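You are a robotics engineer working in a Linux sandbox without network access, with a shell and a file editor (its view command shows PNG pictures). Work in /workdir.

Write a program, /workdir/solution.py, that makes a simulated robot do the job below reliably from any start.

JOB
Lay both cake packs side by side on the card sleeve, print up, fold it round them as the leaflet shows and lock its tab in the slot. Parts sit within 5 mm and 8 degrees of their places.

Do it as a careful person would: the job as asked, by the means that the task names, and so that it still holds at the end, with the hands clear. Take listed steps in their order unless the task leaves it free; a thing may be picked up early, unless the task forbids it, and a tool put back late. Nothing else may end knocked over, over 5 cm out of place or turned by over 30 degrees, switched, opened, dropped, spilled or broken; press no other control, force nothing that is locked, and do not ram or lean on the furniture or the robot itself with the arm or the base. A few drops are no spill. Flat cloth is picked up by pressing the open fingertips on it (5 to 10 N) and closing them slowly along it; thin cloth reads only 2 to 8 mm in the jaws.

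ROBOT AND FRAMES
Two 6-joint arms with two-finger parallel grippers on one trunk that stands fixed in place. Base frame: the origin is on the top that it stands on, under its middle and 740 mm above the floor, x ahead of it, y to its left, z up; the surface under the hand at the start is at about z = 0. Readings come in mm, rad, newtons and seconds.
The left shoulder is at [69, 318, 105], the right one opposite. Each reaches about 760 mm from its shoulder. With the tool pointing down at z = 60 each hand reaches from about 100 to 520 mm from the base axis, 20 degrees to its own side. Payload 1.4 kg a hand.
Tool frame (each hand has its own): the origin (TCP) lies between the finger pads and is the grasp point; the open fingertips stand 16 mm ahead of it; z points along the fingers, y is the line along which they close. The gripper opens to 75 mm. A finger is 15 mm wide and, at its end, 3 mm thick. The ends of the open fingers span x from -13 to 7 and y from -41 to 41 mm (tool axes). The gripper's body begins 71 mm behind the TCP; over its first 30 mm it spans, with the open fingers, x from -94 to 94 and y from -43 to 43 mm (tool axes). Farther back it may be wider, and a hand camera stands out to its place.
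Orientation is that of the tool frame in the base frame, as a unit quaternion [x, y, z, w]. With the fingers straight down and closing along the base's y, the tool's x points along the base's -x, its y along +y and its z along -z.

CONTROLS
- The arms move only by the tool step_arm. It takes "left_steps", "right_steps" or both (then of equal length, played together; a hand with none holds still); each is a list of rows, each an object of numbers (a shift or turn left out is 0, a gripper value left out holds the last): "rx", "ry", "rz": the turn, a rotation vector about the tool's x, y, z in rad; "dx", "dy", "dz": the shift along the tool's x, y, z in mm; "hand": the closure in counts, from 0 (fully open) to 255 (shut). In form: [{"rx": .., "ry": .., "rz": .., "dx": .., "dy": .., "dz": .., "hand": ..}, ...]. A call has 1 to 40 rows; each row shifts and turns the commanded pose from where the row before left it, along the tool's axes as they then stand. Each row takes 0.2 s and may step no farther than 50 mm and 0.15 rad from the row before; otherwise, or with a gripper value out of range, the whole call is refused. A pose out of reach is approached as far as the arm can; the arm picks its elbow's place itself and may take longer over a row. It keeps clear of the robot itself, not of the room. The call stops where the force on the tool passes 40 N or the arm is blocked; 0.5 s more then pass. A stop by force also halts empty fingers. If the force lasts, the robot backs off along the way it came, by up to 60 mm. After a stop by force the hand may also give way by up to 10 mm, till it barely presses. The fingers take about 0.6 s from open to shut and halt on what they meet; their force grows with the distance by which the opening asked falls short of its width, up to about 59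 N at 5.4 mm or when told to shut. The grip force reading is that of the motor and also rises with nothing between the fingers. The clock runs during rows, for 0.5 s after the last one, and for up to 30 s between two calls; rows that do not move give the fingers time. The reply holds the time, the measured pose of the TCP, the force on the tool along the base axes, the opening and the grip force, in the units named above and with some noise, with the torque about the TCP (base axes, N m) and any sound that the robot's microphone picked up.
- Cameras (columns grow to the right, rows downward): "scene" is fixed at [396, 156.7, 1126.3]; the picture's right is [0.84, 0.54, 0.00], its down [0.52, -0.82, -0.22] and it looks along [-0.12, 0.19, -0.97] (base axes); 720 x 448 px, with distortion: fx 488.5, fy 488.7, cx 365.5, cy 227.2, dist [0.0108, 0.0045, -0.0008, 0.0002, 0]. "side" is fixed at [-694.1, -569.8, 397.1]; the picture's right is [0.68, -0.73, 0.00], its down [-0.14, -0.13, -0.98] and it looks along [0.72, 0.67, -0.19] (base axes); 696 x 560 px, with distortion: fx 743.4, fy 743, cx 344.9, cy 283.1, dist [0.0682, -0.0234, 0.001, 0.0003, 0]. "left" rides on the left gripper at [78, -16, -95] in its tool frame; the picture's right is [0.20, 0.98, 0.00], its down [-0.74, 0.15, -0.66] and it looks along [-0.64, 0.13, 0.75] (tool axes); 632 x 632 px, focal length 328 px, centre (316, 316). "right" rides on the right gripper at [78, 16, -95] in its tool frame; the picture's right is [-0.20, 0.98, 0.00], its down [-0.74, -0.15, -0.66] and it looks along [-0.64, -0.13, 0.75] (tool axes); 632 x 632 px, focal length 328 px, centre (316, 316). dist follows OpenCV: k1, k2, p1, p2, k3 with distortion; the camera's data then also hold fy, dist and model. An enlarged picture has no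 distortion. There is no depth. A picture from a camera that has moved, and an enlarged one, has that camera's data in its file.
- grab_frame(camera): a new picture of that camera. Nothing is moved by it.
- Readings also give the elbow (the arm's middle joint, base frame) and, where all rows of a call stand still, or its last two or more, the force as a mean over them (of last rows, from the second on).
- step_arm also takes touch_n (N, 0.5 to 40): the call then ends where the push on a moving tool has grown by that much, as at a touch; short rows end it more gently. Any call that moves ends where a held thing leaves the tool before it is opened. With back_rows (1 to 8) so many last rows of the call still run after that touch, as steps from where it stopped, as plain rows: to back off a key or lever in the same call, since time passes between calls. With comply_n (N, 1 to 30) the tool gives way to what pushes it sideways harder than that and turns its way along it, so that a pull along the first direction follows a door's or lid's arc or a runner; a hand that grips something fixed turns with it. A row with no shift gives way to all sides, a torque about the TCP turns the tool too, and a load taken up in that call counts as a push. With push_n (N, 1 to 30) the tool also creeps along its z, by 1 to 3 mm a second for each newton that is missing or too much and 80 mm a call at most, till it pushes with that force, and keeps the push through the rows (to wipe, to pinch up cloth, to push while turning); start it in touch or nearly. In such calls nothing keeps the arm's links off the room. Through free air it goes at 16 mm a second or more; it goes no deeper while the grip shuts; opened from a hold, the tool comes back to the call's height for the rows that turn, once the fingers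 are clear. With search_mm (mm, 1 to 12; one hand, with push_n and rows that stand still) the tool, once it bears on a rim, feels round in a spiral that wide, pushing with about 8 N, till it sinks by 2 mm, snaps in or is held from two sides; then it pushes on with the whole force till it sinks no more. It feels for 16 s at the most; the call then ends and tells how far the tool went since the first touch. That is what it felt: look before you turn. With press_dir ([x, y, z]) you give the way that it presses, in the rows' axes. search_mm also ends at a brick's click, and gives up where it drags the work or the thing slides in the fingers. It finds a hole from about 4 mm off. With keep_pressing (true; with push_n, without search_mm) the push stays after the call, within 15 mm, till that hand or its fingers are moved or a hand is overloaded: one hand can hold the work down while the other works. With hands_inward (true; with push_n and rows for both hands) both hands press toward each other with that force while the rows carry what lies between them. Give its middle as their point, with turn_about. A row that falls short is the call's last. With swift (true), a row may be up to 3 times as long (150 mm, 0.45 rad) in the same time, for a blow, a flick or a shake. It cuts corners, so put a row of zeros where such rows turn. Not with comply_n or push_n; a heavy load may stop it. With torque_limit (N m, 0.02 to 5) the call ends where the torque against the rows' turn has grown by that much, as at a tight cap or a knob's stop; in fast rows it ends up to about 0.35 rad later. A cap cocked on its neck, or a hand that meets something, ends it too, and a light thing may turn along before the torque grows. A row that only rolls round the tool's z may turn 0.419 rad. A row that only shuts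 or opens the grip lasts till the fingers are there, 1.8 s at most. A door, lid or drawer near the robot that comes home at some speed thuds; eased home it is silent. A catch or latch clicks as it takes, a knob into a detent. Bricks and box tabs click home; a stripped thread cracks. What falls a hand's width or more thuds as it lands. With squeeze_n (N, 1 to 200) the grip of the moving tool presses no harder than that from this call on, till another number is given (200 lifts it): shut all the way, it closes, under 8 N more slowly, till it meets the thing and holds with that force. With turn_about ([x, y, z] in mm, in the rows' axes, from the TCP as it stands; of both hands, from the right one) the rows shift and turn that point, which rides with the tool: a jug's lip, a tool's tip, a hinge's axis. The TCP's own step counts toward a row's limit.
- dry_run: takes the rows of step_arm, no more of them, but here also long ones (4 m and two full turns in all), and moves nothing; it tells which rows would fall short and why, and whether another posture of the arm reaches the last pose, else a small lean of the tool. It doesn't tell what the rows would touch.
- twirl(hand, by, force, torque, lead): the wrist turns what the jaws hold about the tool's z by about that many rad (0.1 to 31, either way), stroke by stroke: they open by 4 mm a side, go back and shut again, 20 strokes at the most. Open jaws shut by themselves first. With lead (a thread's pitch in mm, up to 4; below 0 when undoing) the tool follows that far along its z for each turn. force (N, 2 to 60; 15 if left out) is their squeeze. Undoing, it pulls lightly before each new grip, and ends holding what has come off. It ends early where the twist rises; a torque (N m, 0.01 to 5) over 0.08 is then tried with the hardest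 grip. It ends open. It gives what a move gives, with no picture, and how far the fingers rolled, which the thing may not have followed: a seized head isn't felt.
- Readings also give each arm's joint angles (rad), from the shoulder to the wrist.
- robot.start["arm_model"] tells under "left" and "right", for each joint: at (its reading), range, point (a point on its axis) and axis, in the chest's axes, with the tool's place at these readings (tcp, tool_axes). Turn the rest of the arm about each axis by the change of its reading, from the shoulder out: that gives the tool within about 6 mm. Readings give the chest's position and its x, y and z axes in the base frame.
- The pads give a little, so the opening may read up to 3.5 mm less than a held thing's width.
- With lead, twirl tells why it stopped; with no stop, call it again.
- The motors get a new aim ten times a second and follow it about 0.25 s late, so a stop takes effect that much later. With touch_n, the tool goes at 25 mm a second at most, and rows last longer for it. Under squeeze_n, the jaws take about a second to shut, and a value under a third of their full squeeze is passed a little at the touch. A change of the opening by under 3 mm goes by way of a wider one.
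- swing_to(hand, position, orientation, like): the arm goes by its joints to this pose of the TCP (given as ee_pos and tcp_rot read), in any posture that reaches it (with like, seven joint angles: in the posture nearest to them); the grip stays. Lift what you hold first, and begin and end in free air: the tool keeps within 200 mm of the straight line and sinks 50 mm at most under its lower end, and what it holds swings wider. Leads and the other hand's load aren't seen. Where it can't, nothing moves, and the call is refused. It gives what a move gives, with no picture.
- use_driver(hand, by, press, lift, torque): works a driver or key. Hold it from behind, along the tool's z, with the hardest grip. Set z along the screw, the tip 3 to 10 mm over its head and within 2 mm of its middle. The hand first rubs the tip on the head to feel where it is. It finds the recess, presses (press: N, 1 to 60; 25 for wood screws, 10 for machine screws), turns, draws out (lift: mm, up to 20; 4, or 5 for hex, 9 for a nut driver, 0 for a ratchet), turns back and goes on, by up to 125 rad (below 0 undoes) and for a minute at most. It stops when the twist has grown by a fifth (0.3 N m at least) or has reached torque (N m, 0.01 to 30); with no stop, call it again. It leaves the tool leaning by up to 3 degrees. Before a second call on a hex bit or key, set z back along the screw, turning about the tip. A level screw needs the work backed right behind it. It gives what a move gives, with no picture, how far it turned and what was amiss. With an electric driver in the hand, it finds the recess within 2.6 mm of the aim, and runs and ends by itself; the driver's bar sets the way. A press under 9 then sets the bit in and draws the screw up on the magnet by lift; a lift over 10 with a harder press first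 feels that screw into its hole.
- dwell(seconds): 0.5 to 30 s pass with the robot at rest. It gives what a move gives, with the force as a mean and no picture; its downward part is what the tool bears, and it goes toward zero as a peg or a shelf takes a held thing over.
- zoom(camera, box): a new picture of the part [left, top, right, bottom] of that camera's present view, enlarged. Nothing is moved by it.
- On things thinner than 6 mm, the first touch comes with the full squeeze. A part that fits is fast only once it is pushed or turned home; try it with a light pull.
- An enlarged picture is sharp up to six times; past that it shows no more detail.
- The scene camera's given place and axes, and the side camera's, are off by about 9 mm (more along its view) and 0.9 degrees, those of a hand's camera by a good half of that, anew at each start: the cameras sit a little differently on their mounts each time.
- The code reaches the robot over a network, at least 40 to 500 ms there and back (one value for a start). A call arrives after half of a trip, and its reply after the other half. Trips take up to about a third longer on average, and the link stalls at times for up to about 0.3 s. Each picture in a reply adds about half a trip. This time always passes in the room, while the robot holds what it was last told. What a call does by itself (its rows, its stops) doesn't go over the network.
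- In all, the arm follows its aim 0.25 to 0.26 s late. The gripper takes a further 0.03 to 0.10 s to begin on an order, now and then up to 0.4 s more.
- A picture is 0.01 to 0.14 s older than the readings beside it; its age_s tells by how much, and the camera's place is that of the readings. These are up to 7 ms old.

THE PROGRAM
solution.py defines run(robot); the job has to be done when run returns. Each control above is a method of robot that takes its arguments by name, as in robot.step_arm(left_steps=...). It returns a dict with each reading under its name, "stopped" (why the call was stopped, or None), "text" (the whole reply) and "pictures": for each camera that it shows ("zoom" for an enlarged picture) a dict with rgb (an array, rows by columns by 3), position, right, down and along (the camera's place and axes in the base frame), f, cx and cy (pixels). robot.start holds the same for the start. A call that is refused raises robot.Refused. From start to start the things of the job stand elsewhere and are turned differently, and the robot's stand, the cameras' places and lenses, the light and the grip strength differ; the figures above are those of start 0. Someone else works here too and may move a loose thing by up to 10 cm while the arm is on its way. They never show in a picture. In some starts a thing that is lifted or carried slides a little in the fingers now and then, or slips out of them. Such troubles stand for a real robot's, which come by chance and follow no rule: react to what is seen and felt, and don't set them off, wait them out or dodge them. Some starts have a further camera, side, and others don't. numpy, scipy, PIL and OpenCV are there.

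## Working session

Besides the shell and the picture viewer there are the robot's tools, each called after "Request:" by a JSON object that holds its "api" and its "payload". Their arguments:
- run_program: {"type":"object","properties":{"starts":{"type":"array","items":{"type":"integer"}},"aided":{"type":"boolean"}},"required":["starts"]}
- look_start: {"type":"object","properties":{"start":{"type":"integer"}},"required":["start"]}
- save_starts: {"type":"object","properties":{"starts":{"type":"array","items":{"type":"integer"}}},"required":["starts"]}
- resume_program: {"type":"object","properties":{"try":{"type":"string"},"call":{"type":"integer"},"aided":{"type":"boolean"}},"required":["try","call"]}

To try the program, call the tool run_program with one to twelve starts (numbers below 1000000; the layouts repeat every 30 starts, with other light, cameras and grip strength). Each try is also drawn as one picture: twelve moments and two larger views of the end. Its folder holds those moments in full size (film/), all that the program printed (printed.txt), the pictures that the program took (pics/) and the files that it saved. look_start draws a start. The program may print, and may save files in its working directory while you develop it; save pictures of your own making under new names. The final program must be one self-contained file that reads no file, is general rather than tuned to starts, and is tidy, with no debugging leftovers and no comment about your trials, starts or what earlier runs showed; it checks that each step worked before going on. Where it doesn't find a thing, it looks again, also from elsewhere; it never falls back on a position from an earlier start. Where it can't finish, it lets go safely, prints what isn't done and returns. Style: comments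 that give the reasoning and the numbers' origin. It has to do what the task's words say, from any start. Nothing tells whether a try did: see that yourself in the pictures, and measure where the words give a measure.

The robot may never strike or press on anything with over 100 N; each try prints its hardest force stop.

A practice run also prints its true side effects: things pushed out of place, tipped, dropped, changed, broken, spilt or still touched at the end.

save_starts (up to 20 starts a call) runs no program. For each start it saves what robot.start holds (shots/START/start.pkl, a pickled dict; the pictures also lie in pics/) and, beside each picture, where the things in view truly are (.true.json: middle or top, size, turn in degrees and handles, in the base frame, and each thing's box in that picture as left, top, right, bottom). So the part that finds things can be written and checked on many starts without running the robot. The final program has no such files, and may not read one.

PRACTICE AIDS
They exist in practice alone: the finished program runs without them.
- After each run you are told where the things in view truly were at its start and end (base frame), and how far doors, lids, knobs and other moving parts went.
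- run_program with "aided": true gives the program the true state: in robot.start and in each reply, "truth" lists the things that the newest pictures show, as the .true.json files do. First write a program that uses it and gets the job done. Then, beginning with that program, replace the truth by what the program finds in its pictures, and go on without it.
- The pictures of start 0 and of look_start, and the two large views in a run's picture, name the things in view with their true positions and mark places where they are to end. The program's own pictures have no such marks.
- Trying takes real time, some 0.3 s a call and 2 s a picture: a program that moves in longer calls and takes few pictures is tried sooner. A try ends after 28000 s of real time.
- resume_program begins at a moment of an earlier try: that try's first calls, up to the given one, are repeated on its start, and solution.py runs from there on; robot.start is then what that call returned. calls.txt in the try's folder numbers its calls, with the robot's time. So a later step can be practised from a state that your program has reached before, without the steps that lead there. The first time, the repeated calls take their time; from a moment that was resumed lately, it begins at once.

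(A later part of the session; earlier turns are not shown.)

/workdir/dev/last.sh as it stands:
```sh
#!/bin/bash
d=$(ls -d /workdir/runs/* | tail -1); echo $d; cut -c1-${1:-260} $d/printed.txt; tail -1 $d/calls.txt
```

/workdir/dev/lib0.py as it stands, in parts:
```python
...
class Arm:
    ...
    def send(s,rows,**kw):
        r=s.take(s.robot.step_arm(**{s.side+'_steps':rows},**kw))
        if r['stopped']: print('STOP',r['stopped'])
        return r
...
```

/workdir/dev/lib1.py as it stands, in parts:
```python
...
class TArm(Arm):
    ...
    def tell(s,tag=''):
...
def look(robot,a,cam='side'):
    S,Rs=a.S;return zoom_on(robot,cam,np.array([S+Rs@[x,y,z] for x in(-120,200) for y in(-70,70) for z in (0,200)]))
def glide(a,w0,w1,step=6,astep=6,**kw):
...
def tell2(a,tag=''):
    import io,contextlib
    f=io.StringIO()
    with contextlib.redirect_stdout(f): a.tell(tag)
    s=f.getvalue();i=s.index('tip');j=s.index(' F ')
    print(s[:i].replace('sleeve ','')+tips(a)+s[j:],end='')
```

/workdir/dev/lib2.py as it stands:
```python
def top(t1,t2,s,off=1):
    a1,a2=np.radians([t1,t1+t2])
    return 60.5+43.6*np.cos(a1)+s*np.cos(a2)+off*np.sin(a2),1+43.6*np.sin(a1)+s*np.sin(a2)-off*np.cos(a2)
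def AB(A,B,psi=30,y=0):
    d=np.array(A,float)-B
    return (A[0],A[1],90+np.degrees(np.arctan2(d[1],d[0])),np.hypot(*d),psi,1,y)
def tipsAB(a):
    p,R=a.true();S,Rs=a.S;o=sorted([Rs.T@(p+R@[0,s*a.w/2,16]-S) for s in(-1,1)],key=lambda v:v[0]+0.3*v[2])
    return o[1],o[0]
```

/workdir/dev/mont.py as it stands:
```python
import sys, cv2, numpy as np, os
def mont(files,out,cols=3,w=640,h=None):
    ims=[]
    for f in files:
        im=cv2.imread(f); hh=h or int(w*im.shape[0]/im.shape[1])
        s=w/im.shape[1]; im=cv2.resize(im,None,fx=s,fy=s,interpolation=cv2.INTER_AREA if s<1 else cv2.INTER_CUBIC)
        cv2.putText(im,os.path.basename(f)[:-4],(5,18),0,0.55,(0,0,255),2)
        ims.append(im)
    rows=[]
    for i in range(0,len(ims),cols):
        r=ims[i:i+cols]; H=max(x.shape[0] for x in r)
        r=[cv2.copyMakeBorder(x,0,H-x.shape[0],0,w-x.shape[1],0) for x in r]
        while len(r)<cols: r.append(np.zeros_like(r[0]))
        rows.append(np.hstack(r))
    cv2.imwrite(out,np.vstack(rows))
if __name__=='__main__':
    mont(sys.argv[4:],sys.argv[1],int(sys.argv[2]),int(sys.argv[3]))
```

```bash
cd /workdir; dev/last.sh; python3 dev/mont.py view/a.jpg 3 600 $(ls $(ls -d runs/* | tail -1)/pics/*.png | grep -v side)
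```

```text
/workdir/runs/029_start29
 t 255.4 w 0.0 lag [-0.2  0.2 -0.1] sleeve [386.0, 511.0, 1.0] 131.0 t0 tip [ 40.9  -1.8 188.7] F [-0.   0.4  0.5] top=25.8 tab=66.3 sid=39.3 P[29, -5, 22]90/0 P[-22, 1, 22]89/0 []
go t 258.5 w 0.0 lag [-0.9  0.6  1.4] [386.0, 511.0, 1.0] 131.0 t0 B[-55.1   0.3  61.3] A[-55.1   0.3  61.3] F [ 1.1 -0.1  0.9] top=25.8 tab=66.3 sid=39.3 P[29, -5, 22]90/0 P[-22, 1, 22]89/0 []
go t 260.3 w 0.0 lag [ 1.4 -1.3  6.3] [386.0, 511.0, 1.0] 131.0 t0 B[-57.9  -0.2  14.4] A[-57.9  -0.2  14.4] F [ 0.9 -0.6  0.2] top=25.8 tab=66.3 sid=39.3 P[29, -5, 22]90/0 P[-22, 1, 22]89/0 []
go t 261.4 w 0.0 lag [ 0.1 -1.7  7.5] [386.0, 511.0, 1.0] 131.0 t0 B[-57.4   1.    3.6] A[-57.4   1.    3.6] F [-0.4 -0.2  2.2] top=25.8 tab=66.3 sid=38.8 P[29, -5, 22]90/0 P[-22, 1, 22]89/0 []
push t 262.9 w 5.8 lag [ 0.2 -0.3  8.3] [385.0, 517.0, 1.0] 133.0 t0 B[-61.2   4.9   4.3] A[-55.9   4.8   6.8] F [ 0.6 -0.3  1.9] top=25.6 tab=66.3 sid=37.3 P[35, -5, 22]90/0 P[-15, 0, 22]90/0 []
up t 264.6 w 0.0 lag [-2.6 -1.4  0.4] [384.0, 517.0, 1.0] 133.0 t0 B[-60.8   7.4   8.5] A[-60.8   7.4   8.5] F [1.2 0.4 0.4] top=25.5 tab=66.3 sid=37.2 P[36, -6, 22]90/0 P[-15, 0, 22]90/0 []
up t 266.8 w 0.0 lag [-2.4 -0.7 -0.5] [384.0, 517.0, 1.0] 133.0 t0 B[-69.4   7.2  99.6] A[-69.4   7.2  99.6] F [-0.4 -0.3 -0.9] top=25.5 tab=66.3 sid=37.2 P[36, -6, 22]90/0 P[-15, 0, 22]90/0 []
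up t 269.7 w 0.0 lag [-0.5 -3.3  0.2] [384.0, 517.0, 1.0] 133.0 t0 B[ 32.5   3.9 190.2] A[ 32.5   3.9 190.2] F [-0.7  1.  -0.5] top=25.5 tab=66.3 sid=37.2 P[36, -6, 22]90/0 P[-15, 0, 22]90/0 []
go t 271.8 w 0.0 lag [-3.7 -4.8  1.5] [384.0, 517.0, 1.0] 133.0 t0 B[153.    2.9 191.3] A[153.    2.9 191.3] F [ 0.6 -0.8  1.1] top=25.5 tab=66.3 sid=37.2 P[36, -6, 22]90/0 P[-15, 0, 22]90/0 []
go t 273.7 w 0.0 lag [-1.6 -2.5  1.9] [384.0, 517.0, 1.0] 133.0 t0 B[168.2  -0.6 141.8] A[168.2  -0.6 141.8] F [ 1.3 -0.9  0.8] top=25.5 tab=66.3 sid=37.2 P[36, -6, 22]90/0 P[-15, 0, 22]90/0 []
go t 275.3 w 0.0 lag [-1.4 -0.8  3.2] [384.0, 517.0, 1.0] 133.0 t0 B[134.5  -0.7  92.9] A[134.5  -0.7  92.9] F [ 1.  -1.2  1. ] top=25.5 tab=66.3 sid=37.2 P[36, -6, 22]90/0 P[-15, 0, 22]90/0 []
(40, 26) t 276.8 w 0.0 lag [-0.9 -1.   1.7] [384.0, 517.0, 1.0] 133.0 t0 B[124.1   1.1  91.6] A[124.1   1.1  91.6] F [ 0.7  0.9 -0.3] top=25.7 tab=66.3 sid=40.0 P[36, -6, 22]90/0 P[-15, 0, 22]90/0 []
(54, 40) t 279.3 w 0.0 lag [-0.6 -1.3  0.3] [384.0, 517.0, 1.0] 133.0 t0 B[ 83.7   1.3 104.8] A[ 83.7   1.3 104.8] F [ 0.6 -1.1  0.4] top=31.0 tab=66.3 sid=59.3 P[36, -6, 22]90/0 P[-15, 0, 22]90/0 []
(66, 53) t 281.6 w 0.0 lag [-1.7 -0.1  0.4] [384.0, 517.0, 1.0] 133.0 t0 B[ 48.9   1.3 102.2] A[ 48.9   1.3 102.2] F [ 0.2 -0.1 -0.5] top=37.5 tab=66.3 sid=75.3 P[36, -6, 22]90/0 P[-16, -1, 22]90/0 []
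(74, 67) t 283.5 w 0.0 lag [-2.5  1.4  1.4] [384.0, 517.0, 1.0] 133.0 t0 B[24.   0.8 89.6] A[24.   0.8 89.6] F [ 0.6 -0.  -0.7] top=44.4 tab=66.3 sid=88.5 P[34, -6, 22]90/0 P[-16, -1, 22]90/0 []
(80, 80) t 285.4 w 0.0 lag [-2.7  1.4  4.8] [384.0, 517.0, 1.0] 133.0 t0 B[ 8.   0.9 74.6] A[ 8.   0.9 74.6] F [ 1.7  1.4 -0.8] top=62.5 tab=66.3 sid=90.5 P[34, -6, 22]90/0 P[-16, -1, 22]90/0 []
(84, 88) t 286.9 w 0.0 lag [-1.4  1.5  6.5] [384.0, 517.0, 1.0] 133.0 t0 B[ 0.  -0.1 63.2] A[ 0.  -0.1 63.2] F [ 0.9 -0.   0.8] top=75.4 tab=66.3 sid=90.6 P[34, -6, 22]90/0 P[-16, -1, 22]90/0 []
open t 288.9 w 58.0 lag [-2.6 -0.2  4.3] [385.0, 517.0, 1.0] 133.0 t0 B[-58.7   2.6  61.1] A[-0.7  2.8 59.3] F [0.7 1.1 0.7] top=78.7 tab=66.3 sid=91.0 P[35, -5, 22]90/0 P[-16, 1, 22]90/0 []
(-60, 44) t 290.8 w 58.0 lag [-0.8 -0.5  4.1] [385.0, 517.0, 1.0] 133.0 t0 B[-59.3   1.6  48.3] A[-2.3  1.8 58.9] F [ 2.4  2.3 -0.8] top=79.6 tab=67.5 sid=91.0 P[35, -5, 22]90/0 P[-16, 1, 22]90/0 []
(-55, 38) t 292.8 w 54.7 lag [ 0.7 -0.6  2.5] [385.0, 517.0, 1.0] 133.0 t0 B[-55.5   0.5  40.7] A[-3.3  0.7 57.1] F [ 1.1 -0.2  0.8] top=83.3 tab=77.5 sid=88.6 P[35, -5, 22]90/0 P[-16, 1, 22]90/0 []
(-50, 35) t 294.1 w 50.8 lag [ 1.1 -1.7  4.2] [384.0, 517.0, 1.0] 133.0 t0 B[-52.1   0.1  39.5] A[-5.1  0.4 58.8] F [1.2 0.3 0.2] top=87.2 tab=82.8 sid=83.9 P[34, -6, 22]90/0 P[-16, 0, 22]90/0 []
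(-46, 33) t 295.9 w 48.6 lag [ 0.8 -1.4  2.9] [384.0, 517.0, 1.0] 133.0 t0 B[-48.    0.3  36.1] A[-4.5  0.6 57.6] F [ 0.5 -0.1  0. ] top=89.8 tab=88.8 sid=81.8 P[34, -6, 22]90/0 P[-16, 0, 22]90/0 []
(-43, 32) t 297.4 w 46.4 lag [ 0.8 -1.2  4.1] [383.0, 519.0, 1.0] 133.0 t0 B[-47.1   0.6  36.2] A[-6.5  0.9 58.8] F [ 0.6  0.7 -0.1] top=90.9 tab=88.1 sid=80.2 P[35, -5, 22]90/0 P[-16, 1, 22]90/0 []
3 t 299.1 w 46.4 lag [ 1.2 -1.3  5.4] [383.0, 519.0, 1.0] 133.0 t0 B[-47.3   0.4  34.5] A[-6.8  0.8 57.2] F [ 0.9 -0.3  0.6] top=91.6 tab=87.9 sid=80.6 P[35, -5, 22]90/0 P[-16, 1, 22]90/0 []
6 t 300.2 w 46.4 lag [ 1.3 -1.4  6.1] [383.0, 519.0, 1.0] 133.0 t0 B[-47.4   0.5  32.3] A[-6.9  0.8 55. ] F [-1.  -0.4  0.4] top=92.9 tab=86.8 sid=81.0 P[35, -5, 22]90/0 P[-16, 1, 22]90/0 []
9 t 301.4 w 46.4 lag [ 1.7 -1.6  6.2] [383.0, 519.0, 1.0] 133.0 t0 B[-47.8   0.2  29.3] A[-7.3  0.6 52. ] F [-0.  -1.3  1.5] top=94.9 tab=84.1 sid=81.4 P[35, -5, 22]90/0 P[-15, 0, 22]90/0 []
12 t 302.4 w 46.4 lag [ 2.1 -2.2  7.1] [383.0, 519.0, 1.0] 133.0 t0 B[-48.6   0.3  27.3] A[-8.   0.6 49.9] F [-2.8 -2.2  1.8] top=96.2 tab=81.8 sid=81.9 P[35, -5, 22]90/0 P[-15, 0, 22]90/0 []
15 t 303.5 w 46.4 lag [ 1.8 -1.5  7.9] [383.0, 519.0, 1.0] 133.0 t0 B[-47.9  -0.1  25. ] A[-7.3  0.4 47.6] F [-1.   0.4  1.2] top=97.1 tab=80.1 sid=82.3 P[35, -5, 22]90/0 P[-15, 0, 22]90/0 []
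18 t 304.6 w 46.4 lag [ 1.7 -1.1 10.3] [383.0, 520.0, 1.0] 133.0 t0 B[-48.1   0.3  24.5] A[-7.7  0.8 47.1] F [-0.1  1.8  3.1] top=97.2 tab=80.0 sid=82.3 P[35, -5, 22]90/0 P[-16, 1, 22]90/0 []
21 t 305.7 w 46.8 lag [ 1.5 -0.7 13. ] [383.0, 520.0, 1.0] 133.0 t0 B[-47.7  -0.1  24. ] A[-7.   0.5 47.1] F [-1.   0.1  3.7] top=97.1 tab=80.1 sid=82.3 P[35, -5, 22]90/0 P[-15, 0, 22]90/0 []
rel t 307.8 w 64.4 lag [-1.  -1.8  2.7] [383.0, 520.0, 1.0] 133.0 t0 B[-66.9   3.1  32.4] A[-6.6  3.2 55. ] F [-0.2  0.3 -0.2] top=91.6 tab=71.3 sid=83.2 P[35, -5, 22]90/0 P[-15, 0, 22]90/0 []
off t 311.3 w 64.4 lag [-0.7 -1.5  1.5] [383.0, 520.0, 1.0] 133.0 t0 B[-92.2   2.8  99.4] A[-31.7   2.9 121.3] F [ 1.6  1.7 -0.9] top=58.7 tab=71.3 sid=52.0 P[35, -5, 22]90/0 P[-15, 0, 22]90/0 []
185 312.2 s zoom
```

View /workdir/view/a.jpg

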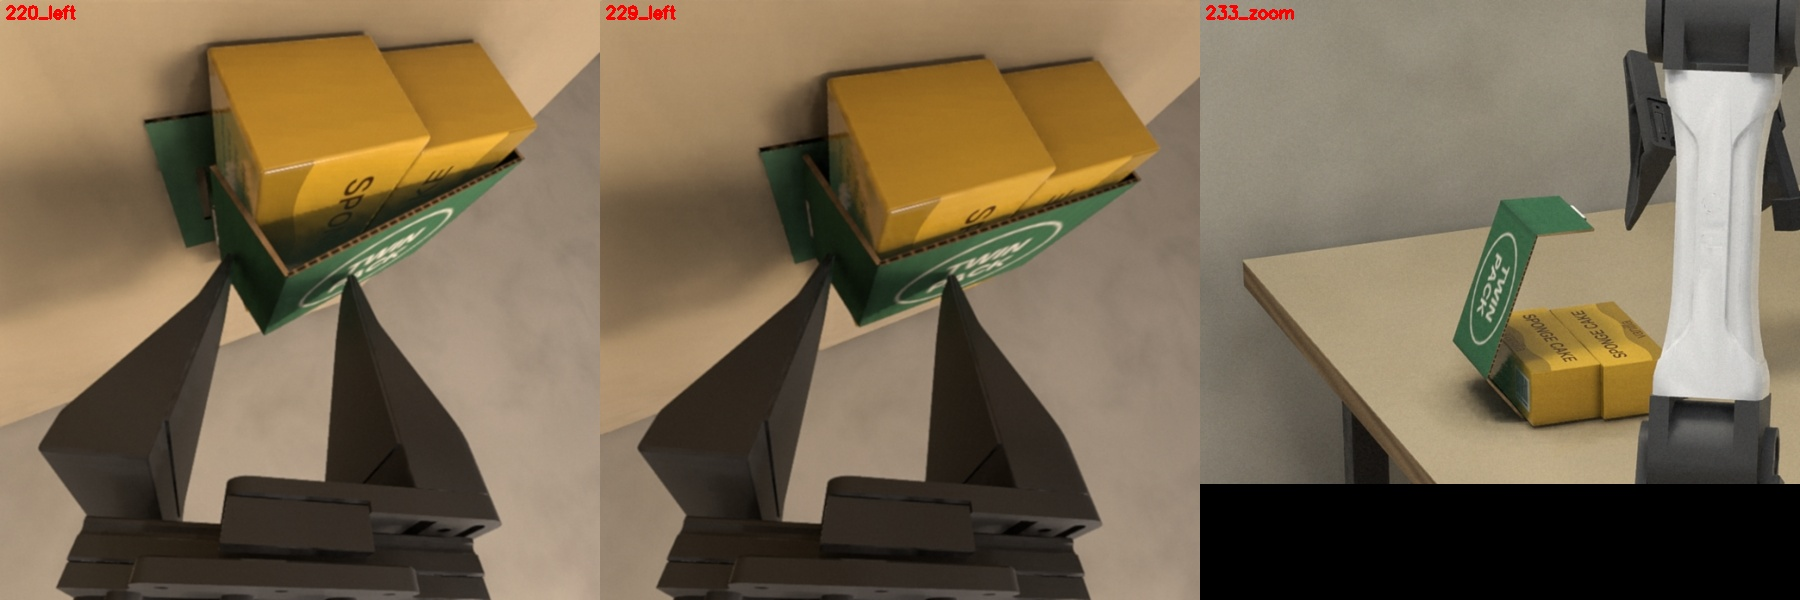

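```bash
cd /workdir; tail -22 runs/029_start29/calls.txt; cat > dev/e22.py <<'EOF'
def run(robot):
    a=TArm(robot,'left');a.send([{}]);a.tell();a.S0=a.S;tell2(a)
    A,B=tipsAB(a);w=AB(A[::2],B[::2],y=A[1]);A=(A[0],A[2]-9);B=(B[0],B[2]-9)
    w=glide(a,w,AB(A,B));tell2(a,'press')
    for dx in (2,4,6,8,10):
        w=glide(a,w,AB((A[0]-dx*.5,A[1]),(B[0]+dx*.7,B[1])),astep=3);tell2(a,dx)
    robot.grab_frame(camera='left')
    w=glide(a,w,(w[0],w[1]-5,*w[2:]));tell2(a,'more')
    robot.grab_frame(camera='left')
    w=glide(a,w,(A[0],52,w[2]-10,65,30,1,0));tell2(a,'rel')
    w=glide(a,w,(-28,120,110,65,30,1,0));tell2(a,'off')
    look(robot,a)
EOF
cat dev/lib0.py dev/lib1.py dev/lib2.py dev/e22.py > solution.py
```

```text
164 283.5 s step_arm
165 285.4 s step_arm
166 286.9 s step_arm
167 288.9 s step_arm
168 290.8 s step_arm
169 292.8 s step_arm
170 294.1 s step_arm
171 295.9 s step_arm
172 297.4 s step_arm
173 297.8 s grab_frame
174 299.1 s step_arm
175 300.2 s step_arm
176 301.4 s step_arm
177 302.4 s step_arm
178 303.5 s step_arm
179 304.6 s step_arm
180 305.7 s step_arm
181 306.1 s grab_frame
182 307.8 s step_arm
183 311.3 s step_arm
184 311.7 s grab_frame
185 312.2 s zoom
```

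Request:
{"api": "resume_program", "payload": {"try": "029_start29", "call": 178, "aided": true}}

```text
start 29: the program ran to its end; ended at 322 s after 14 calls; force stops 0; side effects: none; picture: runs/030_start29/film.png
truly, at the start (base frame, mm): card sleeve middle [228.0, 286.0, 1.0], turned -135.0 degrees; cake pack middle [390.0, 533.0, 20.0], turned 119.0 degrees; cake pack middle [517.0, 381.0, 20.0], turned 135.0 degrees; twin pack leaflet middle [391.0, 76.0, 133.0], turned -137.0 degrees; card sleeve side wall middle [170.0, 228.0, 1.0], turned to -0.0 degrees (shut 90.0, open 0.0)
truly, at the end (base frame, mm): card sleeve middle [375.0, 535.0, 1.0], turned 132.0 degrees; cake pack middle [356.0, 564.0, 22.0], turned -138.0 degrees; cake pack middle [386.0, 523.0, 22.0], turned 42.0 degrees; card sleeve tab wall middle [404.0, 502.0, 23.0], turned to 83.9 degrees (shut 90.0, open 0.0); card sleeve top panel middle [367.0, 544.0, 44.0], turned to 96.5 degrees (shut 90.0, open 0.0); card sleeve side wall middle [333.0, 582.0, 23.0], turned to 83.3 degrees (shut 90.0, open 0.0); twin pack leaflet middle [391.0, 76.0, 133.0], turned -137.0 degrees
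truly, parts that move: card sleeve side wall turns from 90 (shut) to 0 (open) degrees: -0 at the start, -0 to 91 on the way, 83.3 at the end; card sleeve tab wall turns from 90 (shut) to 0 (open) degrees: 66.3 at the start, 66.3 to 88.8 on the way, 83.9 at the end; card sleeve top panel turns from 90 (shut) to 0 (open) degrees: 25.8 at the start, 25.5 to 97.2 on the way, 96.5 at the end
 t 304.6 w 46.4 lag [0.  0.1 0. ] sleeve [383.0, 519.0, 1.0] 133.0 t0 tip [-27.7   0.2  36.2] F [-0.8 -0.8  1.3] top=97.1 tab=80.1 sid=82.3 P[35, -5, 22]90/0 P[-15, 0, 22]90/0 []
 t 304.6 w 46.4 lag [0.  0.1 0. ] [383.0, 519.0, 1.0] 133.0 t0 B[-48.   -0.1  24.9] A[-7.5  0.4 47.5] F [-0.8 -0.8  1.3] top=97.1 tab=80.1 sid=82.3 P[35, -5, 22]90/0 P[-15, 0, 22]90/0 []
press t 305.9 w 46.8 lag [-0.8  1.   7.5] [383.0, 520.0, 1.0] 133.0 t0 B[-47.4   0.1  23.3] A[-6.7  0.4 46.4] F [-0.2  2.   5. ] top=97.2 tab=80.0 sid=82.2 P[35, -5, 22]90/0 P[-15, 0, 22]90/0 []
2 t 307.5 w 45.0 lag [-0.5  1.5  7.4] [383.0, 521.0, 1.0] 133.0 t0 B[-46.7  -0.2  22.8] A[-8.2  0.2 46.2] F [-0.3  0.4  3.7] top=96.4 tab=83.9 sid=83.4 P[35, -5, 22]90/0 P[-15, 0, 22]90/0 ['heard: click']
4 t 309.1 w 42.1 lag [-0.2  3.2  7.1] [381.0, 525.0, 1.0] 133.0 t0 B[-47.8  -0.6  22.6] A[-12.8  -0.1  45.9] F [0.4 1.8 3.3] top=96.4 tab=83.9 sid=83.4 P[34, -6, 22]90/0 P[-16, 0, 22]90/0 []
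6 t 310.7 w 40.3 lag [-0.8  4.3  7.3] [377.0, 531.0, 1.0] 132.0 t0 B[-52.4  -0.8  22.7] A[-19.7   0.4  46.2] F [ 0.6 -0.3  3. ] top=96.5 tab=83.9 sid=83.4 P[34, -5, 22]90/0 P[-16, -1, 22]90/0 []
8 t 312.3 w 38.9 lag [-1.8  5.7  6.7] [377.0, 531.0, 1.0] 132.0 t0 B[-49.5  -0.9  22. ] A[-18.7   0.3  45.8] F [ 0.5 -0.9  2.5] top=96.5 tab=83.9 sid=83.4 P[34, -5, 22]90/0 P[-16, -1, 22]90/0 []
10 t 313.9 w 36.7 lag [-2.1  5.9  6.9] [375.0, 535.0, 1.0] 132.0 t0 B[-51.9   0.4  22.3] A[-23.8   1.5  45.9] F [1.  0.5 3. ] top=96.5 tab=83.9 sid=83.4 P[34, -5, 22]90/0 P[-16, -1, 22]90/0 []
more t 315.5 w 36.7 lag [-2.1  5.8 10.6] [375.0, 535.0, 1.0] 132.0 t0 B[-51.7   0.2  21. ] A[-23.9   1.3  44.9] F [0.7 1.1 4.7] top=96.5 tab=83.9 sid=83.4 P[34, -5, 22]90/0 P[-16, -1, 22]90/0 []
rel t 317.7 w 64.4 lag [-3.3  3.2 -5. ] [375.0, 535.0, 1.0] 132.0 t0 B[-76.1   4.4  15.6] A[-20.5   4.7  48. ] F [-0.2 -0.4  0.1] top=96.5 tab=83.9 sid=83.3 P[34, -5, 22]90/0 P[-16, 0, 22]90/0 []
off t 321.0 w 64.4 lag [-1.4  1.6 -7.8] [375.0, 535.0, 1.0] 132.0 t0 B[-103.5    3.6   89.7] A[-43.4   4.1 112.9] F [-0.9 -1.   0.4] top=96.5 tab=83.9 sid=83.3 P[34, -5, 22]90/0 P[-16, 0, 22]90/0 []
```

```bash
cd /workdir; dev/last.sh; python3 dev/mont.py view/a.jpg 3 600 $(ls $(ls -d runs/* | tail -1)/pics/*.png | grep -v side)
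```

```text
/workdir/runs/030_start29
 t 304.6 w 46.4 lag [0.  0.1 0. ] sleeve [383.0, 519.0, 1.0] 133.0 t0 tip [-27.7   0.2  36.2] F [-0.8 -0.8  1.3] top=97.1 tab=80.1 sid=82.3 P[35, -5, 22]90/0 P[-15, 0, 22]90/0 []
 t 304.6 w 46.4 lag [0.  0.1 0. ] [383.0, 519.0, 1.0] 133.0 t0 B[-48.   -0.1  24.9] A[-7.5  0.4 47.5] F [-0.8 -0.8  1.3] top=97.1 tab=80.1 sid=82.3 P[35, -5, 22]90/0 P[-15, 0, 22]90/0 []
press t 305.9 w 46.8 lag [-0.8  1.   7.5] [383.0, 520.0, 1.0] 133.0 t0 B[-47.4   0.1  23.3] A[-6.7  0.4 46.4] F [-0.2  2.   5. ] top=97.2 tab=80.0 sid=82.2 P[35, -5, 22]90/0 P[-15, 0, 22]90/0 []
2 t 307.5 w 45.0 lag [-0.5  1.5  7.4] [383.0, 521.0, 1.0] 133.0 t0 B[-46.7  -0.2  22.8] A[-8.2  0.2 46.2] F [-0.3  0.4  3.7] top=96.4 tab=83.9 sid=83.4 P[35, -5, 22]90/0 P[-15, 0, 22]90/0 ['heard: click']
4 t 309.1 w 42.1 lag [-0.2  3.2  7.1] [381.0, 525.0, 1.0] 133.0 t0 B[-47.8  -0.6  22.6] A[-12.8  -0.1  45.9] F [0.4 1.8 3.3] top=96.4 tab=83.9 sid=83.4 P[34, -6, 22]90/0 P[-16, 0, 22]90/0 []
6 t 310.7 w 40.3 lag [-0.8  4.3  7.3] [377.0, 531.0, 1.0] 132.0 t0 B[-52.4  -0.8  22.7] A[-19.7   0.4  46.2] F [ 0.6 -0.3  3. ] top=96.5 tab=83.9 sid=83.4 P[34, -5, 22]90/0 P[-16, -1, 22]90/0 []
8 t 312.3 w 38.9 lag [-1.8  5.7  6.7] [377.0, 531.0, 1.0] 132.0 t0 B[-49.5  -0.9  22. ] A[-18.7   0.3  45.8] F [ 0.5 -0.9  2.5] top=96.5 tab=83.9 sid=83.4 P[34, -5, 22]90/0 P[-16, -1, 22]90/0 []
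10 t 313.9 w 36.7 lag [-2.1  5.9  6.9] [375.0, 535.0, 1.0] 132.0 t0 B[-51.9   0.4  22.3] A[-23.8   1.5  45.9] F [1.  0.5 3. ] top=96.5 tab=83.9 sid=83.4 P[34, -5, 22]90/0 P[-16, -1, 22]90/0 []
more t 315.5 w 36.7 lag [-2.1  5.8 10.6] [375.0, 535.0, 1.0] 132.0 t0 B[-51.7   0.2  21. ] A[-23.9   1.3  44.9] F [0.7 1.1 4.7] top=96.5 tab=83.9 sid=83.4 P[34, -5, 22]90/0 P[-16, -1, 22]90/0 []
rel t 317.7 w 64.4 lag [-3.3  3.2 -5. ] [375.0, 535.0, 1.0] 132.0 t0 B[-76.1   4.4  15.6] A[-20.5   4.7  48. ] F [-0.2 -0.4  0.1] top=96.5 tab=83.9 sid=83.3 P[34, -5, 22]90/0 P[-16, 0, 22]90/0 []
off t 321.0 w 64.4 lag [-1.4  1.6 -7.8] [375.0, 535.0, 1.0] 132.0 t0 B[-103.5    3.6   89.7] A[-43.4   4.1 112.9] F [-0.9 -1.   0.4] top=96.5 tab=83.9 sid=83.3 P[34, -5, 22]90/0 P[-16, 0, 22]90/0 []
192 321.9 s zoom
```

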